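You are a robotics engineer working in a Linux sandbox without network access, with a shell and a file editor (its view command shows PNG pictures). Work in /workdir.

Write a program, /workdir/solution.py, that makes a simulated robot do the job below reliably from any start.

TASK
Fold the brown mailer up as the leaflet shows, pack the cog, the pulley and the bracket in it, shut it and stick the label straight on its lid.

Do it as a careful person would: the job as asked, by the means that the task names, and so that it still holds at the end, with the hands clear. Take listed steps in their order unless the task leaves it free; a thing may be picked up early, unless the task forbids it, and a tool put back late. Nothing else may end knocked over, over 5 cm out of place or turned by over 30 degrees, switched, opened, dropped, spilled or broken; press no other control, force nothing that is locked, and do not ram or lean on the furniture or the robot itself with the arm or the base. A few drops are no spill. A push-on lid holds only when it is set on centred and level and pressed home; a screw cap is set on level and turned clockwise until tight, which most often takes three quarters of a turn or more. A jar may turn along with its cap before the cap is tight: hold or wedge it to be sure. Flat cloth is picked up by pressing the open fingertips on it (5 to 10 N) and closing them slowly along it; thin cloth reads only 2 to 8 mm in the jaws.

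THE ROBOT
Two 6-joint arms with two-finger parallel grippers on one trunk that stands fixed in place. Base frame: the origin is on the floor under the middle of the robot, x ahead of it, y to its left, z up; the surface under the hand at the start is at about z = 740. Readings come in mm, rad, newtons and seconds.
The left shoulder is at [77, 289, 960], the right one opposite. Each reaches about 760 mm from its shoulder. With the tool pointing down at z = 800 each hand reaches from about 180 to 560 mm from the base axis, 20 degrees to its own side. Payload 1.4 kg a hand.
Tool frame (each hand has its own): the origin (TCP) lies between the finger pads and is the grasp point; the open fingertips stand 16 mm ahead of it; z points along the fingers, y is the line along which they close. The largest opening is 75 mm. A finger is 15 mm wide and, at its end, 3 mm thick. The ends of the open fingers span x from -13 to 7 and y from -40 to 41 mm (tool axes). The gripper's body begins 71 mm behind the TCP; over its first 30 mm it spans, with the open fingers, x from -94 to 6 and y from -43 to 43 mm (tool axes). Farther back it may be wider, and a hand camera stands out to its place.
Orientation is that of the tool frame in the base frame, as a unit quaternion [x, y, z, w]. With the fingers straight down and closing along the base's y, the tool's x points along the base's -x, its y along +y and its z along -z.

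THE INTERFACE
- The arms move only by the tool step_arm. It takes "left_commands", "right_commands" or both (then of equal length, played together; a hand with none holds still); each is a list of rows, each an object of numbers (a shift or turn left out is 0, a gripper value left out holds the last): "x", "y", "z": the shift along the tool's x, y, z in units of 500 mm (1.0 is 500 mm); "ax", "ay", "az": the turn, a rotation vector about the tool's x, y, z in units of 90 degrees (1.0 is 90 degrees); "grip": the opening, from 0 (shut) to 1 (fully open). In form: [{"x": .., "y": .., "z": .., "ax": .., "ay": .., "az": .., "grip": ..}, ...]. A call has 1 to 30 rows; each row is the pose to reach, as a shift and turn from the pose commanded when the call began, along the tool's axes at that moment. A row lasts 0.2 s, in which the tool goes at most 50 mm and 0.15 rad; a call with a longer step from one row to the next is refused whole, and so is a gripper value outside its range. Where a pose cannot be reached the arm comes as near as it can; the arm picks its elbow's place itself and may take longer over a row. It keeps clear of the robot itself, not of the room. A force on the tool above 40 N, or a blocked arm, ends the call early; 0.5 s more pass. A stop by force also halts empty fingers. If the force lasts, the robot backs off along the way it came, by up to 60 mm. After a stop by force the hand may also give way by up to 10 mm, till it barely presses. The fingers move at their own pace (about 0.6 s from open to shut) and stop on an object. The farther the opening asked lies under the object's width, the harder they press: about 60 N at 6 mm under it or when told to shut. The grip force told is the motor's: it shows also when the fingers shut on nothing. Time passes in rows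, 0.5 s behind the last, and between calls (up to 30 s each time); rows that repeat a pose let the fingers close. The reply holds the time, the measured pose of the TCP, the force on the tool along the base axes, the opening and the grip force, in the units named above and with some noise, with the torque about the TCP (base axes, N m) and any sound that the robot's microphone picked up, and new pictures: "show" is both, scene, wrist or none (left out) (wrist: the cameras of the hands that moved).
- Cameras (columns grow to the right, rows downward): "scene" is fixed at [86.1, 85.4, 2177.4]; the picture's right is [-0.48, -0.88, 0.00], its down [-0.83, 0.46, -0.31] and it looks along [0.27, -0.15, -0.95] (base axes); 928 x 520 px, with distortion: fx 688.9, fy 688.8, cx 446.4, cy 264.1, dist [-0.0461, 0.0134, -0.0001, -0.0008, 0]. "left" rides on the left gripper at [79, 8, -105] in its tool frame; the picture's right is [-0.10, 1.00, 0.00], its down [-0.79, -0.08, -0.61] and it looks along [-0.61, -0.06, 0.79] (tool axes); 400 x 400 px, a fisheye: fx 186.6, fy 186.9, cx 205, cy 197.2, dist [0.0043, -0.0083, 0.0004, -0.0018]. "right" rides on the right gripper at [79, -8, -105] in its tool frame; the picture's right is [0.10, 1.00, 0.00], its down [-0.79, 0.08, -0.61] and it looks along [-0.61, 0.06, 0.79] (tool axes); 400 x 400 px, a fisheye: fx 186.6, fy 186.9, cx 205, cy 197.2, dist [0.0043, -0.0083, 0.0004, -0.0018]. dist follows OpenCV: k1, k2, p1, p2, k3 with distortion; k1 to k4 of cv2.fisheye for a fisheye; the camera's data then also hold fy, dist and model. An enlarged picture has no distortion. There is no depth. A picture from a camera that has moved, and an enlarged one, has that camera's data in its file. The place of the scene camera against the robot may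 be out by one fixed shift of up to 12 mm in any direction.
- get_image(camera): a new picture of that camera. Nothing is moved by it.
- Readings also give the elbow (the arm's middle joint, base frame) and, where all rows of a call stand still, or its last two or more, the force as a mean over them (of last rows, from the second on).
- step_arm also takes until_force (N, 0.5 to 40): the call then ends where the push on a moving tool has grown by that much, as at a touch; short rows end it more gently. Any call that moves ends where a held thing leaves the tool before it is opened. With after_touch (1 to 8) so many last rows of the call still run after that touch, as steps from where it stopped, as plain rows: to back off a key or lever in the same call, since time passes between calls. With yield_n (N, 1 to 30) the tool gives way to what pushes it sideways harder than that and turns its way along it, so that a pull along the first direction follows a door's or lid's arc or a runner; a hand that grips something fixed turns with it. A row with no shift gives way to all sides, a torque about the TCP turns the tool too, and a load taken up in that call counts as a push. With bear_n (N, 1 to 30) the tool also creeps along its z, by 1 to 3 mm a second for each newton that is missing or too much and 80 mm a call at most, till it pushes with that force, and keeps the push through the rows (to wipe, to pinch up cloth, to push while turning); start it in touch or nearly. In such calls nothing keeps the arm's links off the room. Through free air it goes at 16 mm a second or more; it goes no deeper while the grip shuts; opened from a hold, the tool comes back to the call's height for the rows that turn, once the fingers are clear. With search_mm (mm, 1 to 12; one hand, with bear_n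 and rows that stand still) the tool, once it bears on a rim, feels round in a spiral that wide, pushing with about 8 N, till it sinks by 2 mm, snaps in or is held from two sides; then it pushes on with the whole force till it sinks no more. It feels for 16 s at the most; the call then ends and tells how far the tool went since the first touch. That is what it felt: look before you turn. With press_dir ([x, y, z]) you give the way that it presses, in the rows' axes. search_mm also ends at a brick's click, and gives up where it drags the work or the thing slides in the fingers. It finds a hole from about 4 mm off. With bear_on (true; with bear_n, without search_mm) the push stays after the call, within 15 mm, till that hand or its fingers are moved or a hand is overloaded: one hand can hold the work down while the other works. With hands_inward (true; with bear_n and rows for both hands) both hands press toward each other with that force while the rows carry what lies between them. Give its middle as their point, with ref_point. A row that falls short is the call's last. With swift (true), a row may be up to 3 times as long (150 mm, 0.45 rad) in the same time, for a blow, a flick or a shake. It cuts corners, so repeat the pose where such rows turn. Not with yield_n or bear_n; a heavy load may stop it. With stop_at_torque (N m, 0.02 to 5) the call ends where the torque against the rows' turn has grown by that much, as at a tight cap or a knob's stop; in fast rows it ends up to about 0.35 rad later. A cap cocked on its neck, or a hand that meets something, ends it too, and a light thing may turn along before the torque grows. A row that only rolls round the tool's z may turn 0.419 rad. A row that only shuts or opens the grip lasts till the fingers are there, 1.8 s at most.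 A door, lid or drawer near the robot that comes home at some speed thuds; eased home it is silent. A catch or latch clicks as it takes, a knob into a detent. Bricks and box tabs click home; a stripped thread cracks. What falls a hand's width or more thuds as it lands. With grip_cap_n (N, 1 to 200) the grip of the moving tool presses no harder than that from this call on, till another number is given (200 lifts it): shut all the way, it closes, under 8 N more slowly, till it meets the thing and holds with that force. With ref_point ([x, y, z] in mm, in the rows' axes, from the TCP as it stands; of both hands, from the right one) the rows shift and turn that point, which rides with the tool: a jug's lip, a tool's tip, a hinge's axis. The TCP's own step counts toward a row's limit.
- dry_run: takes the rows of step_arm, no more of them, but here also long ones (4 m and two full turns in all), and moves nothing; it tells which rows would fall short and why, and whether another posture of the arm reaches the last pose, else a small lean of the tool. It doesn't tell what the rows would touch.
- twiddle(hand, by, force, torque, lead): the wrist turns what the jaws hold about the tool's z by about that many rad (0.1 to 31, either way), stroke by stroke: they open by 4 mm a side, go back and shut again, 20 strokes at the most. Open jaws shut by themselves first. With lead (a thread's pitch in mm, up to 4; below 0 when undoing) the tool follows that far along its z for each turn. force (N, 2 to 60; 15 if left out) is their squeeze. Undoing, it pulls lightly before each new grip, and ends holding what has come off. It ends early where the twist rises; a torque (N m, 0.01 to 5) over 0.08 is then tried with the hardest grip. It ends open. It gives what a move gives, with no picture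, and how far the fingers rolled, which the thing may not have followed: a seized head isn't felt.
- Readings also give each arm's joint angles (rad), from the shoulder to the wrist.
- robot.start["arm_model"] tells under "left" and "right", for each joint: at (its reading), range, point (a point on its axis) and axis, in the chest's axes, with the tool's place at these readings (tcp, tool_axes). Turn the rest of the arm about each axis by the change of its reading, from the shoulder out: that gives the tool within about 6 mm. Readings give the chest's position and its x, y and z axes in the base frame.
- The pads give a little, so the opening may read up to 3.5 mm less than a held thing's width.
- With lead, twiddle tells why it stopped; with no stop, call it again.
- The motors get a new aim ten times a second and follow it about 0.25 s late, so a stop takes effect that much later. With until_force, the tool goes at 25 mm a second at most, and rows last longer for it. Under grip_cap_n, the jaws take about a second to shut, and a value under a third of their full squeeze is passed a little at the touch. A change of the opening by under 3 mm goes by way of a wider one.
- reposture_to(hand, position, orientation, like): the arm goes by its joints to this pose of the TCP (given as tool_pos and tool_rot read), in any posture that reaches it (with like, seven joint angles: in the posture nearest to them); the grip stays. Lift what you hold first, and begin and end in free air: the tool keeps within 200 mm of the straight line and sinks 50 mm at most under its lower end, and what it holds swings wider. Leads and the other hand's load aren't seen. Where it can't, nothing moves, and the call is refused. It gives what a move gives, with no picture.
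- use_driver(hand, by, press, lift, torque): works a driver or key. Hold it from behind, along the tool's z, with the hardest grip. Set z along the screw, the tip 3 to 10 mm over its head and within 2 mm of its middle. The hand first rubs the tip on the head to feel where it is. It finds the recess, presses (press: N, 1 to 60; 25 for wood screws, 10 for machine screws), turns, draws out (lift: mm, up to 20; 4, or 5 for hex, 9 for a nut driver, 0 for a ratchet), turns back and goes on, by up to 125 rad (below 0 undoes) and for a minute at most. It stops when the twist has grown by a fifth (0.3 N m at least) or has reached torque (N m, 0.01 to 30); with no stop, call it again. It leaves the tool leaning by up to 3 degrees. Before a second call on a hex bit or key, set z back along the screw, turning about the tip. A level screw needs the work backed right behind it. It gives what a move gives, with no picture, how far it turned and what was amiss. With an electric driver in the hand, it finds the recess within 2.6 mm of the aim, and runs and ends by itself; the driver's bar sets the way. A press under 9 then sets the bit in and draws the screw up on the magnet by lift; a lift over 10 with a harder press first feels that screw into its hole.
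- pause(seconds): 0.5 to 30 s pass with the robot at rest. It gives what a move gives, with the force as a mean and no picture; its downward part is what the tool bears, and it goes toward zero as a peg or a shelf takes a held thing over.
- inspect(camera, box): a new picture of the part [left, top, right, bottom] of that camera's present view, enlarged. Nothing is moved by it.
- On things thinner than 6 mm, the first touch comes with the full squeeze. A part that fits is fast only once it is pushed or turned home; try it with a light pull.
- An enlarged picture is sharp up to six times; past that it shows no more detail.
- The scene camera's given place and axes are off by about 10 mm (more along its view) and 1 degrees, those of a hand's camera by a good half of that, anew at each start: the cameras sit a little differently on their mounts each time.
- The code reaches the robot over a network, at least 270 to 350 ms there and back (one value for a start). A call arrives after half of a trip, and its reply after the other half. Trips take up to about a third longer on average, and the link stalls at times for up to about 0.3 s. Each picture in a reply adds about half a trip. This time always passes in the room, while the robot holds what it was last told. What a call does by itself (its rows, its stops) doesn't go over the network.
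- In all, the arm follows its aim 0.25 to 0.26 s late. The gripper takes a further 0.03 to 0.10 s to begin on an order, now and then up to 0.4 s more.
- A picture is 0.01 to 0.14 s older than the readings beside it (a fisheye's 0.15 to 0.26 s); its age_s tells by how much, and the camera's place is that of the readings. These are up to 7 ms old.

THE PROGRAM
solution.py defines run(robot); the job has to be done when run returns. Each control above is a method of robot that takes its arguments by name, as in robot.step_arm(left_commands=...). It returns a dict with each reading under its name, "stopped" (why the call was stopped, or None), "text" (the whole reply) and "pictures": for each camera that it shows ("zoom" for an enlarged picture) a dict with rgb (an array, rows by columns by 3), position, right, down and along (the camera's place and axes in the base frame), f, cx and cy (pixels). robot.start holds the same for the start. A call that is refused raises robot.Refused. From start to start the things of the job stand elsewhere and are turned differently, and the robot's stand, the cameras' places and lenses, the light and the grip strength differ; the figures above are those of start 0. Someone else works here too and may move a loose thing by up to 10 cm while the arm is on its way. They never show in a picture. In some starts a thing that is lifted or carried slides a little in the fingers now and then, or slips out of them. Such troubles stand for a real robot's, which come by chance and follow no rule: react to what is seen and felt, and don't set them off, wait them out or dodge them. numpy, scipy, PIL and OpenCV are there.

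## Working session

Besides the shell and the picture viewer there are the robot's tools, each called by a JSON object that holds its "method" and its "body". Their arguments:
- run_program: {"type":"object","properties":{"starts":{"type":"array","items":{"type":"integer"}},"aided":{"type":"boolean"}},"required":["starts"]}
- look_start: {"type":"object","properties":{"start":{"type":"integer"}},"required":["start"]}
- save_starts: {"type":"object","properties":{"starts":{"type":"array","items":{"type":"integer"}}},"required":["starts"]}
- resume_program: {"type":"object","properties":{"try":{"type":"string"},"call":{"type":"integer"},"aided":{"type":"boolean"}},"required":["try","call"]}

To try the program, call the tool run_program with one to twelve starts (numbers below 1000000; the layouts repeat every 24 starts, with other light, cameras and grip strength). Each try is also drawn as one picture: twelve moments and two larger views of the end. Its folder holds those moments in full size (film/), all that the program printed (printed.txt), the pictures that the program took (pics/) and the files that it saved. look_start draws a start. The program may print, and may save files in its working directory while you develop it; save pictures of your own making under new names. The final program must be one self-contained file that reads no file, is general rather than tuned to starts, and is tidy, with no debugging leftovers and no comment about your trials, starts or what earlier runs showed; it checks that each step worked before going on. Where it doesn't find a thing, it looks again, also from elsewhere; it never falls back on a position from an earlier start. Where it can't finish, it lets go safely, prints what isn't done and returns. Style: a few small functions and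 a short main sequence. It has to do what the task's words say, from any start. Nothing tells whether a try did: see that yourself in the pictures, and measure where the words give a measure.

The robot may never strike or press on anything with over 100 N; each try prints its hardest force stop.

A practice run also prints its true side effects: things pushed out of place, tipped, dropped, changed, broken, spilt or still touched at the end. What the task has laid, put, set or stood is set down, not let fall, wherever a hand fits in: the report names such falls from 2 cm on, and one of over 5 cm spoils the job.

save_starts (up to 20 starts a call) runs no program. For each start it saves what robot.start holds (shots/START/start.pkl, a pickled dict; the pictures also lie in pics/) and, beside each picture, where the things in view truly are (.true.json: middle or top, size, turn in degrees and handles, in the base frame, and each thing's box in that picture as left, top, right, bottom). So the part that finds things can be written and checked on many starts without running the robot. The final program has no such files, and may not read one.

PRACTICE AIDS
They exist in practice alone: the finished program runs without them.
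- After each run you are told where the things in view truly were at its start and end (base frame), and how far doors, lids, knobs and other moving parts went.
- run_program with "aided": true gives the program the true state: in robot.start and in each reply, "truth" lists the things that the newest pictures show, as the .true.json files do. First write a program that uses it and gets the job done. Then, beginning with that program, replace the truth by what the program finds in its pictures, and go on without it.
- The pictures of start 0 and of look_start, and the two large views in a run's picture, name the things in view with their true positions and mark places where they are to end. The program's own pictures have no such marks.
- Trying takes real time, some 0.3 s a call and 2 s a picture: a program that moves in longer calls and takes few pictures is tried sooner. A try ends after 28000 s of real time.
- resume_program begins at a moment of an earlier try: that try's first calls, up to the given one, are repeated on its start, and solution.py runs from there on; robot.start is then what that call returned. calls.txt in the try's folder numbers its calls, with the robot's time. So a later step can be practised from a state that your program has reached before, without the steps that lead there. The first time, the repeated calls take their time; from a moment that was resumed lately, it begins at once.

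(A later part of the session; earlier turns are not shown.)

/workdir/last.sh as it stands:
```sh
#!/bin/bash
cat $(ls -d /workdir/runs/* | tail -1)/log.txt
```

{"method": "resume_program", "body": {"try": "011_start14", "call": 301, "aided": true}}

```text
start 14: the program ran to its end; ended at 455 s after 85 calls; force stops 7, the hardest at 54 N; side effects: post box left side is still touched; post box left inner is still touched; picture: runs/012_start14/film.png
truly, at the start (base frame, mm): brown mailer middle [342.0, 29.0, 741.0], turned -108.0 degrees; cog middle [511.0, 156.0, 748.0], turned -55.0 degrees; brown mailer inside top [346.0, 28.0, 743.0], turned -108.0 degrees; pulley middle [432.0, 298.0, 748.0], turned 138.0 degrees; bracket middle [541.0, 264.0, 748.0], turned -125.0 degrees; label middle [510.0, -414.0, 815.0], turned -96.0 degrees; brown mailer right outer wall middle [302.0, -92.0, 741.0], turned to -0.0 degrees (shut 90.0, open 0.0); brown mailer right wall top middle [290.0, -127.0, 741.0], turned to -0.0 degrees (shut 90.0, open 0.0); brown mailer right inner wall middle [279.0, -162.0, 741.0], turned to -0.0 degrees (shut 90.0, open 0.0); brown mailer right back ear middle [387.0, -104.0, 741.0], turned to 0.0 degrees (shut 90.0, open 0.0); brown mailer right front ear middle [227.0, -51.0, 741.0], turned to -0.0 degrees (shut 90.0, open 0.0); brown mailer back wall middle [424.0, 2.0, 741.0], turned to -0.0 degrees (shut 90.0, open 0.0); brown mailer right lid wing middle [469.0, -126.0, 741.0], turned to 0.0 degrees (shut 90.0, open 0.0); brown mailer front wall middle [262.0, 56.0, 741.0], turned to 0.0 degrees (shut 90.0, open 0.0); brown mailer lid middle [503.0, -24.0, 741.0], turned to -0.0 degrees (shut 90.0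, open 0.0); brown mailer left back ear middle [458.0, 110.0, 741.0], turned to 0.0 degrees (shut 90.0, open 0.0)
truly, at the end (base frame, mm): brown mailer middle [369.0, -6.0, 741.0], turned -104.0 degrees; cog middle [511.0, 156.0, 748.0], turned -55.0 degrees; brown mailer inside top [373.0, -7.0, 743.0], turned -104.0 degrees; pulley middle [432.0, 298.0, 748.0], turned 138.0 degrees; bracket middle [541.0, 264.0, 748.0], turned -125.0 degrees; label middle [510.0, -414.0, 815.0], turned -96.0 degrees; brown mailer left wall top middle [410.0, 154.0, 741.0], turned to -0.3 degrees (shut 90.0, open 0.0); brown mailer left outer wall middle [401.0, 118.0, 741.0], turned to -0.0 degrees (shut 90.0, open 0.0); brown mailer left inner wall middle [419.0, 190.0, 741.0], turned to 0.4 degrees (shut 90.0, open 0.0); brown mailer left front ear middle [315.0, 124.0, 742.0], turned to 0.0 degrees (shut 90.0, open 0.0); brown mailer left back ear middle [478.0, 83.0, 742.0], turned to 0.1 degrees (shut 90.0, open 0.0); brown mailer right front ear middle [260.0, -94.0, 742.0], turned to -0.0 degrees (shut 90.0, open 0.0); brown mailer right outer wall middle [338.0, -129.0, 742.0], turned to 0.0 degrees (shut 90.0, open 0.0); brown mailer front wall middle [287.0, 15.0, 741.0], turned to 0.0 degrees (shut 90.0, open 0.0); brown mailer right wall top middle [329.0, -165.0, 742.0], turned to -0.0 degrees (shut 90.0, open 0.0); brown mailer right back ear middle [423.0, -135.0, 742.0], turned to 0.1 degrees (shut 90.0, open 0.0)
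truly, parts that move: brown mailer right outer wall turns from 90 (shut) to 0 (open) degrees: -0 at the start, -0 to 0.1 on the way, 0 at the end; brown mailer right wall top turns from 90 (shut) to 0 (open) degrees: -0 at the start, -0 to -0 on the way, -0 at the end; brown mailer right inner wall turns from 90 (shut) to 0 (open) degrees: -0 at the start, -0 to -0 on the way, -0 at the end; brown mailer right back ear turns from 90 (shut) to 0 (open) degrees: 0 at the start, 0 to 0.1 on the way, 0.1 at the end; brown mailer right front ear turns from 90 (shut) to 0 (open) degrees: -0 at the start, -0 to -0 on the way, -0 at the end; brown mailer back wall turns from 90 (shut) to 0 (open) degrees: -0 at the start, -0 to -0 on the way, 0 at the end; brown mailer right lid wing turns from 90 (shut) to 0 (open) degrees: 0 at the start, 0 to 0.1 on the way, 0.1 at the end; brown mailer front wall turns from 90 (shut) to 0 (open) degrees: 0 at the start, 0 to 0 on the way, 0 at the end
```

```bash
cd /workdir; ./last.sh; grep 'out of reach' runs/012*/full.txt | cut -c1-200 | head -5
```

```text
#327 STOPPED stopped in row 2 (right hand): the force on the tool passed its limit at 42 N (the readings are from after the stop); the commanded pose is now the measured one
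#329 STOPPED stopped in row 4 (right hand): the force on the tool passed its limit at 44 N (the readings are from after the stop); the commanded pose is now the measured one
#331 STOPPED stopped in row 4 (right hand): the force on the tool passed its limit at 51 N (the readings are from after the stop); the commanded pose is now the measured one
#333 STOPPED stopped in row 7 (right hand): the force on the tool passed its limit at 46 N (the readings are from after the stop); the commanded pose is now the measured one
#335 STOPPED stopped in row 6 (right hand): the force on the tool passed its limit at 47 N (the readings are from after the stop); the commanded pose is now the measured one
#337 STOPPED stopped in row 5 (right hand): the force on the tool passed its limit at 54 N (the readings are from after the stop); the commanded pose is now the measured one
#339 STOPPED stopped in row 5 (right hand): the force on the tool passed its limit at 51 N (the readings are from after the stop); the commanded pose is now the measured one
#347 L goal [-40.  40. -45.] is [-40.3  40.9  -0.3] F [-1.5 -4.8 16.3] box[369, -6, 741] -104 t0 
#351 push goal [  35.  -106.5   -1. ] is [ 59.2 -99.5   1.9] F [ 0.9 -1.5  0.7] box[369, -6, 741] -104 t0 
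#352 a10 goal [  35.  -108.6   10.1] is [ 61.5 -97.8   6.2] F [-2.6 -0.  -0.8] box[369, -6, 741] -104 t0 
#353 a20 goal [  35.  -106.    19.8] is [ 62.9 -94.1  16. ] F [ 0.8 -0.2 -2.1] box[369, -6, 741] -104 t0 
#354 a30 goal [  35.  -101.7   29. ] is [ 63.2 -89.3  25.9] F [-2.3 -0.3 -0.3] box[369, -6, 741] -104 t0 
#355 a40 goal [ 35.  -95.9  37.3] is [ 63.4 -83.3  32.8] F [-1.1 -0.3 -0.5] box[369, -6, 741] -104 t0 
#356 free goal [  35.  -140.1   15.6] is [ 62.7 -84.4  36.7] F [-0.6 -0.1  0.1] box[369, -6, 741] -104 t0 
#359 under goal [  35.  -106.4    2.9] is [ 59.6 -51.2  28.4] F [0.4 0.7 0.7] box[369, -6, 741] -104 t0 
#361 top 30 goal [ 35.  -99.1  27.5] is [ 63.9 -43.5  48.5] F [-0.2  0.2 -0.6] box[369, -6, 741] -104 t0 
#362 back goal [  35.  -106.4    2.9] is [ 62.3 -49.9  28.3] F [-0.3  0.2  0.8] box[369, -6, 741] -104 t0 
#363 box[369, -6, 741] -104 t0 
#365 top 60 goal [ 35.  -79.   47.6] is [ 64.8 -23.1  68.9] F [ 0.1 -0.2 -0.3] box[369, -6, 741] -104 t0 
#366 back goal [  35.  -106.2    5.7] is [ 61.  -49.6  31.3] F [0.6 0.2 1.2] box[369, -6, 741] -104 t0 
#367 box[369, -6, 741] -104 t0 
#369 top 90 goal [ 35.  -51.5  55. ] is [65.   2.6 76.9] F [ 0.2 -0.4 -0.2] box[369, -6, 741] -104 t0 
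#370 held goal [ 35.  -51.5  55. ] is [64.8  2.8 77. ] F [ 0.2 -0.3 -0.2] box[369, -6, 741] -104 t0 
#371 back goal [  35.  -103.8   17. ] is [ 60.7 -47.2  43.3] F [-0.3  0.8  0.5] box[369, -6, 741] -104 t0 
#372 box[369, -6, 741] -104 t0 
#374 top 90 goal [ 35.  -51.5  55. ] is [66.4  2.9 76.5] F [-0.2 -0.3 -0. ] box[369, -6, 741] -104 t0 
#375 held goal [ 35.  -51.5  55. ] is [66.2  3.1 76.6] F [ 0.2 -0.3 -0.1] box[369, -6, 741] -104 t0 
#376 back goal [  35.  -103.8   17. ] is [ 60.2 -48.3  42.8] F [ 0.5  0.1 -0.2] box[369, -6, 741] -104 t0 
#377 box[369, -6, 741] -104 t0 
#379 top 110 goal [ 35.  -32.7  51.7] is [64.8 22.9 76.1] F [ 0.6 -0.4  0.6] box[369, -6, 741] -104 t0 
#380 back goal [ 35.  -94.8  33.9] is [ 62.7 -39.1  58.7] F [2.  0.7 0.8] box[369, -6, 741] -104 t0 
#381 box[369, -6, 741] -104 t0 
#383 top 130 goal [ 35.  -16.1  42.1] is [65.3 37.6 65.9] F [ 0.5 -0.6  0.2] box[369, -6, 741] -104 t0 
#384 back goal [ 35.  -80.6  46.6] is [ 63.1 -22.9  70.1] F [ 0.2 -0.6  0.4] box[369, -6, 741] -104 t0 
#385 box[369, -6, 741] -104 t0 
#386 box[369, -6, 741] -104 t0 
right hand out of reach, approached as far as the arm can: row 8 (row 8: the arm would meet the other arm; short by 7.0 mm and 0.0 rad)
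right hand out of reach, approached as far as the arm can: row 1 (row 1: the arm would meet the other arm; short by 12.0 mm and 0.0 rad)
```

```bash
cd /workdir; ls; wc -l dev/*.py solution.py; cat dev/kin.py dev/box.py
```

```text
dev
last.sh
pics
runs
shots
solution.py
start0
t1.py
t10.py
t11.py
t12.py
t2.py
t3.py
t4.py
t5.py
t6.py
t7.py
t8.py
t9.py
tile.py
v
  158 dev/arm.py
   82 dev/box.py
   77 dev/calib.py
  128 dev/cam.py
   51 dev/dbg.py
  113 dev/kin.py
   36 dev/shape.py
   44 solution.py
  689 total
import cv2
import numpy as np
from scipy.spatial.transform import Rotation as Rot

# ---------------------------------------------------------------- geometry
HANDS = ('left', 'right')
SIDE = {'left': 1.0, 'right': -1.0}
EX, EY, EZ = np.eye(3)
TIP = np.array([0.0, 0.0, 16.0])            # middle of the shut fingertips, tool frame


def vec(*v):
    return np.array(v, float)


def unit(v):
    v = np.asarray(v, float)
    return v / np.linalg.norm(v, axis=-1, keepdims=True)


def rotation(rotvec):
    return cv2.Rodrigues(np.asarray(rotvec, float))[0]


def rotvec(R):
    half = vec(R[2, 1] - R[1, 2], R[0, 2] - R[2, 0], R[1, 0] - R[0, 1]) / 2
    sin, cos = np.linalg.norm(half), (np.trace(R) - 1) / 2
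    return half * np.arctan2(sin, cos) / max(sin, 1e-30) if cos > -0.99 else Rot.from_matrix(R).as_rotvec()


def turn(axis, degrees):
    return rotation(np.asarray(axis, float) * np.radians(degrees))


def frame(R=np.eye(3), p=(0, 0, 0)):
    T = np.eye(4)
    T[:3, :3], T[:3, 3] = R, p
    return T


def inverse(T):
    return frame(T[:3, :3].T, -T[:3, :3].T @ T[:3, 3])


def apply(T, points):
    return np.asarray(points, float) @ T[:3, :3].T + T[:3, 3]


def about(point, axis, degrees):
    R = turn(axis, degrees)
    return frame(R, point - R @ point)


def nudge(six):
    return frame(rotation(six[3:6]), six[:3])


def blend(A, B, t):
    R = A[:3, :3] @ rotation(t * rotvec(A[:3, :3].T @ B[:3, :3]))
    return frame(R, A[:3, 3] + t * (B[:3, 3] - A[:3, 3]))


def aim(z, x):
    """Tool axes with the fingers along z and the camera side as near to x as can be."""
    z = unit(z)
    x = unit(np.asarray(x, float) - z * np.dot(x, z))
    return np.column_stack([x, np.cross(z, x), z])


def wrap(degrees, period=360.0):
    return (degrees + period / 2) % period - period / 2


# ---------------------------------------------------------------- arm kinematics
Q_REST = vec(0, 0, np.pi / 2, np.pi / 2, np.pi / 2, 0)
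Q_LOW = vec(-2.583, -1.536, 0.035, -1.536, 0.035, -2.059)
Q_HIGH = vec(3.019, 2.059, 3.054, 1.536, 3.107, 2.059)


def chain(hand, q):
    """Frames of the six links and of the fingertips at joint angles q."""
    s = SIDE[hand]
    y = 300 * s
    joints = (((60, y, 919), -s * EZ), ((80, y, 960), EY), ((80, y, 1224), EY),
              ((325, y, 1284), EY), ((325, y, 1210), s * EX), ((325, y, 1175), s * EZ))
    T, points, axes = np.eye(4), [], []
    for (p, axis), angle in zip(joints, np.degrees(q - Q_REST)):
        points.append(apply(T, p))
        axes.append(T[:3, :3] @ axis)
        T = T @ about(vec(*p), axis, angle)
    tips = T @ frame(np.diag([-1.0, 1, -1]), (281, y, 1043.7 - TIP[2]))
    return np.array(points), np.array(axes), tips


def jacobian(points, axes, p):
    return np.vstack([np.cross(axes, p - points).T, axes.T])


def solve_arm(hand, T, q=None):
    """Joint angles that put the fingertips at T, and by how much (rad) they stay inside their ranges."""
    if q is None:
        d = T[:3, 3] - 170 * T[:3, 2] - 44 * T[:3, 0] - vec(60, 300 * SIDE[hand], 0)
        q = vec(-SIDE[hand] * np.arctan2(d[1], d[0]), 0.6, 1.6, 0.8, np.pi / 2, 0)
    for _ in range(60):
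        points, axes, now = chain(hand, q)
        error = np.r_[(T[:3, 3] - now[:3, 3]) / 300, rotvec(T[:3, :3] @ now[:3, :3].T)]
        if np.abs(error).max() < 1e-4:
            q[5] = wrap(q[5], 2 * np.pi)
            return q, min((q - Q_LOW).min(), (Q_HIGH - q).min(), q[2] - 0.3)
        J = jacobian(points, axes, now[:3, 3]) / vec(300, 300, 300, 1, 1, 1)[:, None]
        step = np.linalg.solve(J.T @ J + 1e-3 * np.eye(6), J.T @ error)
        q = q + step / max(1.0, np.abs(step).max() / 0.4)
    return q, -1.0
from kin import *
import cv2
from scipy.optimize import least_squares

# ---------------------------------------------------------------- the mailer
# Box frame: origin on the table under the middle of the floor panel, x to the right wall, y to the lid.
TABLE = 740.0
CARD = 2.8
HALF_LENGTH, HALF_DEPTH, WALL = 93.2, 51.5, 68.0
EAR_FOLD, WING_FOLD, LID_FOLD, TUCK_FOLD = 89.9, 82.2, 119.5, 219.3


def mirrored(points, sx, sy):
    points = np.array(points, float) * (sx, sy)
    return points if sx * sy > 0 else points[::-1]


def both_halves(right_half):
    return np.vstack([right_half, mirrored(right_half, -1, 1)])


def cut_panels():
    """Each panel of the flat blank: its parent, a point on its crease, the crease's axis and its outline."""
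    ear = [(89.9, 54.4), (133, 54.4), (136.8, 58), (136.8, 100.9), (112.5, 115.3), (89.9, 116.9)]
    wing = [(82.2, 121.6), (91.4, 122.7), (101.2, 126.1), (111.2, 132.1), (120.9, 140), (130.5, 150.5),
            (140.4, 163.6), (140.4, 190.8), (82.2, 212.1)]
    notch = [(0, -108.2), (6, -109.3), (9.6, -113), (10.9, -119.3)]
    panels = {
        'floor': (None, None, None, both_halves([(HALF_LENGTH, -HALF_DEPTH), (HALF_LENGTH, HALF_DEPTH)])),
        'front': ('floor', (0, -HALF_DEPTH), -EX, both_halves(notch + [(90.5, -119.3), (90.5, -HALF_DEPTH)])[:-1]),
        'back': ('floor', (0, HALF_DEPTH), EX, both_halves([(90.5, HALF_DEPTH), (90.5, LID_FOLD)])),
        'lid': ('back', (0, LID_FOLD), EX, both_halves([(WING_FOLD, LID_FOLD), (WING_FOLD, TUCK_FOLD)])),
        'tuck': ('lid', (0, TUCK_FOLD), EX, both_halves(
            [(77, TUCK_FOLD), (77, 256.6), (75.4, 266), (69.8, 274.6), (61.4, 280.2), (51.6, 282.1)])),
    }
    for s, side in ((-1, 'left'), (1, 'right')):
        def add(name, parent, fold, outline, sy=1):
            panels[f'{side} {name}'] = (parent, (s * fold, 0), -s * EY, mirrored(outline, s, sy))
        add('front ear', 'front', EAR_FOLD, ear, -1)
        add('back ear', 'back', EAR_FOLD, ear)
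        add('outer', 'floor', HALF_LENGTH, [(93.2, -52.7), (161.3, -52.7), (161.3, 52.7), (93.2, 52.7)])
        add('top', f'{side} outer', 161.3, [(161.3, -49), (168.1, -48.7), (168.1, 48.7), (161.3, 49)])
        add('inner', f'{side} top', 168.1, [(168.1, -48.7), (232.5, -45.6), (232.5, -9.7), (235.4, -8.4),
                                            (235.4, 8.4), (232.5, 9.7), (232.5, 45.6), (168.1, 48.7)])
        add('wing', 'lid', WING_FOLD, wing)
    return panels


PANELS = cut_panels()


def panel_frames(folds):
    """Where each panel's flat coordinates go, in the box frame, with the creases at these angles."""
    frames = {'floor': np.eye(4)}
    for name, (parent, point, axis, _) in list(PANELS.items())[1:]:
        frames[name] = frames[parent] @ about(vec(*point, CARD / 2), axis, folds.get(name, 0.0))
    return frames


def on_blank(points):
    return np.array([any(cv2.pointPolygonTest(np.float32(panel[3]), (float(x), float(y)), False) >= 0
                         for panel in PANELS.values()) for x, y in points])


def rim(outline, step):
    """Points spread along a counter-clockwise outline, and their outward normals."""
    points, normals = [], []
    for a, b in zip(outline, np.roll(outline, -1, 0)):
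        n = int(np.linalg.norm(b - a) / step)
        for t in (np.arange(n) + 0.5) / max(n, 1):
            points.append(a + t * (b - a))
            normals.append(unit((b[1] - a[1], a[0] - b[0])))
    return np.reshape(points, (-1, 2)), np.reshape(normals, (-1, 2))


def blank_rim():
    points, normals = map(np.vstack, zip(*(rim(panel[3], 5) for panel in PANELS.values())))
    free = ~on_blank(points + normals) & ~on_blank(points + 10 * normals)
    return np.pad(points[free], ((0, 0), (0, 1))), np.pad(normals[free], ((0, 0), (0, 1)))


RIM, RIM_NORMALS = blank_rim()
```

```bash
cd /workdir; cat dev/cam.py dev/arm.py dev/calib.py
```

```text
from box import *

# ---------------------------------------------------------------- pictures
class View:
    """A picture with its lens and the pose of its camera."""

    def __init__(self, picture, pose=None):
        self.rgb = picture['rgb'].astype(np.float32)
        self.focal = vec(picture['f'], picture.get('fy', picture['f']))
        self.centre = vec(picture['cx'], picture['cy'])
        self.dist = np.asarray(picture.get('dist', np.zeros(5)), float)
        self.fisheye = picture.get('model') == 'fisheye'
        axes = np.column_stack([picture[k] for k in ('right', 'down', 'along')])
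        self.pose = frame(Rot.from_matrix(axes).as_matrix(), picture['position']) if pose is None else pose

    def project(self, points, pose=None):
        p = apply(inverse(self.pose if pose is None else pose), points)
        k = self.dist
        if self.fisheye:
            r = np.hypot(p[..., 0], p[..., 1]) + 1e-9
            a = np.arctan2(r, p[..., 2])
            a2 = np.minimum(a * a, 1.8)
            xy = p[..., :2] * (a * (1 + a2 * (k[0] + a2 * (k[1] + a2 * (k[2] + a2 * k[3])))) / r)[..., None]
        else:
            x, y = p[..., 0] / p[..., 2], p[..., 1] / p[..., 2]
            r2 = np.minimum(x * x + y * y, 3.0)
            s = 1 + r2 * (k[0] + r2 * (k[1] + r2 * k[4]))
            xy = np.stack([x * s + 2 * k[2] * x * y + k[3] * (r2 + 2 * x * x),
                           y * s + k[2] * (r2 + 2 * y * y) + 2 * k[3] * x * y], -1)
        return xy * self.focal + self.centre

    def holds(self, pixels, margin=3):
        size = vec(*self.rgb.shape[1::-1])
        inside = np.all((pixels >= margin) & (pixels <= size - 1 - margin), -1)
        if self.fisheye:
            inside &= np.linalg.norm(pixels - self.centre, axis=-1) < size[0] / 2 - margin
        return inside

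    def chroma(self, blur=0.8):
        log = np.log(cv2.GaussianBlur(self.rgb, (0, 0), blur) + 4)
        return log[..., :2] - log[..., 1:]


def sample(image, pixels):
    return cv2.remap(image, np.float32(pixels), None, cv2.INTER_LINEAR, borderMode=cv2.BORDER_REPLICATE)


def across(view, points, along, outward):
    """Pixels of edge points, and the picture's directions across the edge, pointing outward."""
    at = view.project(points)
    t = view.project(points + 0.5 * along) - at
    n = unit(np.column_stack([t[:, 1], -t[:, 0]]) + 1e-9)
    sign = np.sign(np.sum(n * (view.project(points + 0.5 * outward) - at), 1))
    return at, n * sign[:, None]


def step_along(score, at, normals, reach, width):
    """Where along each line a score map falls from high to low, and how clearly."""
    s = np.arange(-reach - width, reach + width + 0.01, 0.5)
    total = np.cumsum(sample(score, at[:, None] + normals[:, None] * s[None, :, None]), 1)
    w = int(2 * width)
    drop = (2 * total[:, w:-w] - total[:, :-2 * w] - total[:, 2 * w:]) / w
    return peak(drop, s[w:-w] + 0.25)


def peak(rows, s):
    i = np.clip(rows.argmax(1), 1, rows.shape[1] - 2)
    a, b, c = (rows[np.arange(len(rows)), i + d] for d in (-1, 0, 1))
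    shift = np.clip(0.5 * (a - c) / np.minimum(a - 2 * b + c, -1e-9), -1, 1)
    return s[i] + shift * (s[1] - s[0]), np.where((b >= a) & (b >= c), b, 0.0)


def sharpest(view, at, normals, reach):
    """Where along each line the colour changes most, and by how much."""
    s = np.arange(-reach - 1, reach + 1.01, 0.5)
    line = sample(view.rgb, at[:, None] + normals[:, None] * s[None, :, None])
    change = np.linalg.norm(line[:, 4:] - line[:, :-4], axis=2) / (np.linalg.norm(line.mean(1), axis=1)[:, None] + 20)
    return peak(change, s[2:-2])


def card_colour(view, box):
    grid = np.mgrid[-80:81:10, -90:200:10].reshape(2, -1).T
    pixels = view.project(apply(box, np.pad(grid, ((0, 0), (0, 1)))))
    pixels = pixels[view.holds(pixels)][None]
    lit = sample(view.rgb, pixels)[0, :, 0] > 70
    return np.median(sample(view.chroma(), pixels)[0][lit], 0)


def card_map(view, colour):
    d = (view.chroma() - colour) / vec(0.05, 0.11)
    return np.float32(1 / (1 + np.sum(d * d, -1) ** 2)) * (view.rgb[..., 0] > 35)


def blank_edges(view, box, card, reach):
    """Points of the flat blank's outline (box frame), the pixels where they show, and the edge's normals there."""
    eye = apply(inverse(box), view.pose[:3, 3])
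    far_side = np.sum((eye - RIM) * RIM_NORMALS, 1) < 0
    points = RIM + np.outer(far_side, CARD * EZ)
    outward = RIM_NORMALS @ box[:3, :3].T
    at, normals = across(view, apply(box, points), np.cross(EZ, outward), outward)
    offset, clear = step_along(card, at, normals, reach, max(3, reach // 2))
    found = at + normals * offset[:, None]
    if reach <= 4:
        offset, change = sharpest(view, found, normals, 1.5)
        found, clear = found + normals * offset[:, None], clear * (change > 0)
    beyond = sample(view.rgb, (found + 3 * normals)[None])[0]
    within = sample(view.rgb, (found - 3 * normals)[None])[0]
    good = (clear > 0.4) & view.holds(found, 6) & (beyond[:, 0] > 0.7 * within[:, 0])
    return points[good], found[good], normals[good]


def edge_errors(view, pose, box, edges):
    points, found, normals = edges
    return np.sum((view.project(apply(box, points), pose) - found) * normals, 1)


def place_camera(view, box, reaches=(24, 16, 12, 8, 6, 4, 3, 3)):
    """Move the view's camera till the flat blank at this pose fits the picture. Gives the edges that agree."""
    first = view.pose
    for reach in reaches:
        edges = blank_edges(view, box, card_map(view, card_colour(view, box)), reach)
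        def errors(six):
            return np.r_[edge_errors(view, first @ nudge(six), box, edges) / (reach / 8), six / vec(8, 8, 8, .08, .08, .08)]
        start = inverse(first) @ view.pose
        fit = least_squares(errors, np.r_[start[:3, 3], rotvec(start[:3, :3])], loss='cauchy', x_scale=vec(1, 1, 1, .005, .005, .005))
        view.pose = first @ nudge(fit.x)
    agree = np.abs(edge_errors(view, view.pose, box, edges)) < 1.2
    return tuple(e[agree] for e in edges)
from cam import *

# ---------------------------------------------------------------- the arms
OPEN = 75.0
# Prior spread of an arm's errors: its base, joint zeros, sag under gravity, play, and the camera's mount.
ERROR_SPREAD = np.array([[4, 4, 4, .012, .015, .012], [.012, .012, .012, .04, .03, .03],
                         [0, .001, .001, .005, .005, 0], [0, 0, 0, .002, .002, 0], [6, 6, 8, .008, .008, .008]])


class Failed(Exception):
    """A step that could not be brought about."""


def gravity_torques(hand, q):
    points, axes, tips = chain(hand, q)
    centres = np.array([points[0], (points[1] + points[2]) / 2, (points[2] + points[3]) / 2, points[4], points[5],
                        apply(tips, (-44, 0, -85))])
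    weights = vec(0, 1.47, 0.98, 0.47, 0.4, 0.75) * 9.81e-3
    arms = np.array([weights[j:] @ (centres[j:] - points[j]) for j in range(6)])
    return arms[:, 0] * axes[:, 1] - arms[:, 1] * axes[:, 0]


def true_tips(hand, q, errors, load=None):
    """Where the fingertips really are when the motors read q."""
    load = gravity_torques(hand, q) if load is None else load
    foot = frame(p=(60, 300 * SIDE[hand], 900))
    bent = q + errors[1] + errors[2] * load + errors[3] * np.tanh(load / 0.1)
    return foot @ nudge(errors[0]) @ inverse(foot) @ chain(hand, bent)[2]


class Hand:
    """One arm: its calibration, its last command and its last readings. Poses are those of the fingertips."""

    def __init__(self, name, start):
        self.name, self.side = name, SIDE[name]
        self.errors = np.zeros_like(ERROR_SPREAD)
        self.read(start)
        self.mount = inverse(self.reading) @ View(start['pictures'][name]).pose
        self.grip = self.opening
        self.anchor()

    def read(self, reply):
        def get(key):
            return reply[f'{self.name}_{key}']
        self.reading = frame(Rot.from_quat(get('tool_rot')).as_matrix(), get('tool_pos')) @ frame(p=TIP)
        self.q = solve_arm(self.name, self.reading, np.delete(get('joint angles'), 2))[0]
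        self.opening = get('opening')
        self.force = np.array(reply.get(f'{self.name}_mean force', get('ft_force')))

    def anchor(self):
        self.command, self.command_q = self.reading, self.q

    @property
    def pose(self):
        return true_tips(self.name, self.q, self.errors)

    @property
    def goal(self):
        return true_tips(self.name, self.command_q, self.errors)

    @property
    def camera(self):
        return self.pose @ self.mount @ nudge(self.errors[4])

    def motor_pose(self, T, q=None):
        """The pose to command so that the fingertips really get to T, its joint angles and their margin."""
        command = T
        for _ in range(3):
            if q is not None:
                command = chain(self.name, q)[2] @ inverse(true_tips(self.name, q, self.errors)) @ T
            q, margin = solve_arm(self.name, command, q)
        return command, q, margin

    def margin(self, *poses):
        return min(self.motor_pose(T)[2] for T in poses)

    def plan(self, path, speed):
        """Commands, one a row, along a path of poses and jaw openings at this speed (mm a second)."""
        steps, pose, grip, q = [], self.goal, self.grip, self.command_q
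        for point in path:
            to, to_grip = point if isinstance(point, tuple) else (pose, point) if np.isscalar(point) else (point, grip)
            angle = np.linalg.norm(rotvec(pose[:3, :3].T @ to[:3, :3]))
            length = max(np.linalg.norm(to[:3, 3] - pose[:3, 3]), 80 * angle, abs(to_grip - grip))
            n = int(max(length / (0.2 * speed), angle / 0.13, abs(to_grip - grip) / 25)) + 1
            for t in np.arange(1, n + 1) / n:
                command, q, margin = self.motor_pose(blend(pose, to, t), q)
                if margin < -0.02:
                    raise Failed(f'the {self.name} arm cannot reach {np.round(command[:3, 3])} {q.round(2)}')
                steps.append((command, q, grip + t * (to_grip - grip)))
            pose, grip = to, to_grip
        return steps

    def rows(self, steps):
        origin = inverse(self.command @ frame(p=-TIP))
        rows = []
        for command, _, grip in steps:
            T = origin @ command @ frame(p=-TIP)
            values = [*T[:3, 3] / 500, *rotvec(T[:3, :3]) / (np.pi / 2)]
            rows.append(dict(zip(('x', 'y', 'z', 'ax', 'ay', 'az'), map(float, values))))
            if grip != self.grip:
                rows[-1]['grip'] = float(np.clip(grip / OPEN, 0, 1))
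                self.grip = grip
        self.command, self.command_q = steps[-1][:2]
        return rows


class Rig:
    """The robot with both hands and the scene camera, in the frame of the table."""

    def __init__(self, robot):
        self.robot = robot
        self.left, self.right = self.hands = [Hand(name, robot.start) for name in HANDS]
        self.scene = View(robot.start['pictures']['scene'])

    def take(self, reply):
        for hand in self.hands:
            hand.read(reply)
        return reply

    def move(self, hand, *path, **options):
        return self.move_both({hand: path}, **options)

    def move_both(self, paths, speed=150, **options):
        """Follow one path for each hand, all ending together. Tells whether they were followed to the end."""
        plans = {hand: hand.plan(path, speed) for hand, path in paths.items()}
        n = max(map(len, plans.values()))
        plans = {hand: [plan[((i + 1) * len(plan) - 1) // n] for i in range(n)] for hand, plan in plans.items()}
        for first in range(0, n, 30):
            rows = {f'{hand.name}_commands': hand.rows(plan[first:first + 30]) for hand, plan in plans.items()}
            if self.take(self.robot.step_arm(**rows, **options))['stopped']:
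                for hand in plans:
                    hand.anchor()
                return False
        return True

    def jump(self, hand, T):
        """Go through free air by the joints."""
        command, q, _ = hand.motor_pose(T)
        tcp = command @ frame(p=-TIP)
        self.take(self.robot.reposture_to(hand=hand.name, position=tcp[:3, 3].tolist(),
                                          orientation=Rot.from_matrix(tcp[:3, :3]).as_quat().tolist(),
                                          like=np.insert(q, 2, 0).tolist()))
        hand.command, hand.command_q = command, q

    def wait(self, seconds=0.5):
        self.take(self.robot.pause(seconds=seconds))

    def hand_view(self, hand):
        return View(self.robot.get_image(camera=hand.name)['pictures'][hand.name], hand.camera)

    def scene_view(self, points=None):
        """A picture from the scene camera, enlarged to these points if any are given."""
        if points is None:
            return View(self.robot.get_image(camera='scene')['pictures']['scene'], self.scene.pose)
        pixels, size = self.scene.project(points), vec(*self.scene.rgb.shape[1::-1])
        low, high = np.clip(pixels.min(0), 0, size - 20), np.clip(pixels.max(0), 20, size)
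        picture = self.robot.inspect(camera='scene', box=[int(v) for v in (*low, *high)])['pictures']['zoom']
        return View(picture, self.scene.pose)
from arm import *

# ---------------------------------------------------------------- calibration
FINGER_ENDS = np.array([(5.5, -38.7, -0.4), (5.5, 38.7, -0.4)])


def table_pose(x, y, yaw):
    return frame(turn(EZ, yaw), (x, y, TABLE))


def yaw_of(T):
    return np.degrees(np.arctan2(T[1, 0], T[0, 0]))


def finger_ends(view):
    """Pixels of the ends of the two open fingers, in a view posed in the frame of the fingertips."""
    grey = cv2.GaussianBlur(view.rgb[..., 0], (0, 0), 0.7)
    found = []
    for end in FINGER_ENDS:
        at, root = view.project([end, end + vec(0, np.sign(end[1]) * 6, -45)])
        size = np.linalg.norm(at - root)
        rows, columns = np.indices(grey.shape)
        pixels = np.stack([columns, rows], -1)
        near = np.linalg.norm(pixels - at, axis=-1) < size
        dark, light = np.percentile(grey[near], (3, 60))
        _, parts, stats, _ = cv2.connectedComponentsWithStats(np.uint8(near & (grey < (dark + light) / 2)))
        finger = pixels[parts == 1 + stats[1:, cv2.CC_STAT_AREA].argmax()]
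        way = (at - root) / size
        reach = finger @ way
        last = finger[reach > reach.max() - size / 12].mean(0)
        found.append(last + way * (reach.max() + 0.4 - last @ way))
    return np.array(found)


def see_fingers(rig, hand):
    """An enlarged view of the open fingertips, its pose against the hand's camera, and their pixels in it."""
    whole = rig.robot.get_image(camera=hand.name)['pictures'][hand.name]
    u, v = View(whole, hand.mount).project(FINGER_ENDS).mean(0)
    zoom = View(rig.robot.inspect(camera=hand.name, box=[int(x) for x in (u - 72, v - 72, u + 72, v + 72)])['pictures']['zoom'])
    swing = frame(View(whole).pose[:3, :3].T @ zoom.pose[:3, :3])
    zoom.pose = hand.mount @ swing
    return zoom, swing, finger_ends(zoom)


def fit_arms(hands, sights, fingers, box):
    """Fit both arms' errors and the blank's pose to the camera poses seen against the blank, and to the fingertips."""
    size = ERROR_SPREAD.size
    loads = {hand: [gravity_torques(hand.name, q) for q, _ in sights[hand]] for hand in hands}
    known = {}

    def tips_for(hand, errors):
        key = (hand.name, errors[:4].tobytes())
        if key not in known:
            known[key] = [true_tips(hand.name, q, errors, load) for (q, _), load in zip(sights[hand], loads[hand])]
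        return known[key]

    def unpack(x):
        errors = [x[3 + i * size:3 + (i + 1) * size].reshape(ERROR_SPREAD.shape) * ERROR_SPREAD for i in range(len(hands))]
        return box @ frame(turn(EZ, x[2]), (x[0], x[1], 0)), errors

    def residuals(x):
        blank, all_errors = unpack(x)
        out = [x[3:]]
        for hand, errors in zip(hands, all_errors):
            mount = hand.mount @ nudge(errors[4])
            for tips, (_, camera) in zip(tips_for(hand, errors), sights[hand]):
                gap = inverse(tips) @ blank @ camera @ inverse(mount)
                out += [gap[:3, 3] / 0.7, rotvec(gap[:3, :3]) / 0.003]
            view, swing, pixels = fingers[hand]
            out.append((view.project(FINGER_ENDS, mount @ swing) - pixels).ravel() / view.focal[0] / 0.002)
        return np.concatenate(out)

    fit = least_squares(residuals, np.zeros(3 + len(hands) * size), loss='soft_l1', f_scale=2, max_nfev=15)
    blank, all_errors = unpack(fit.x)
    for hand, errors in zip(hands, all_errors):
        hand.errors = errors
    return blank, fit.fun[len(hands) * size:]
```

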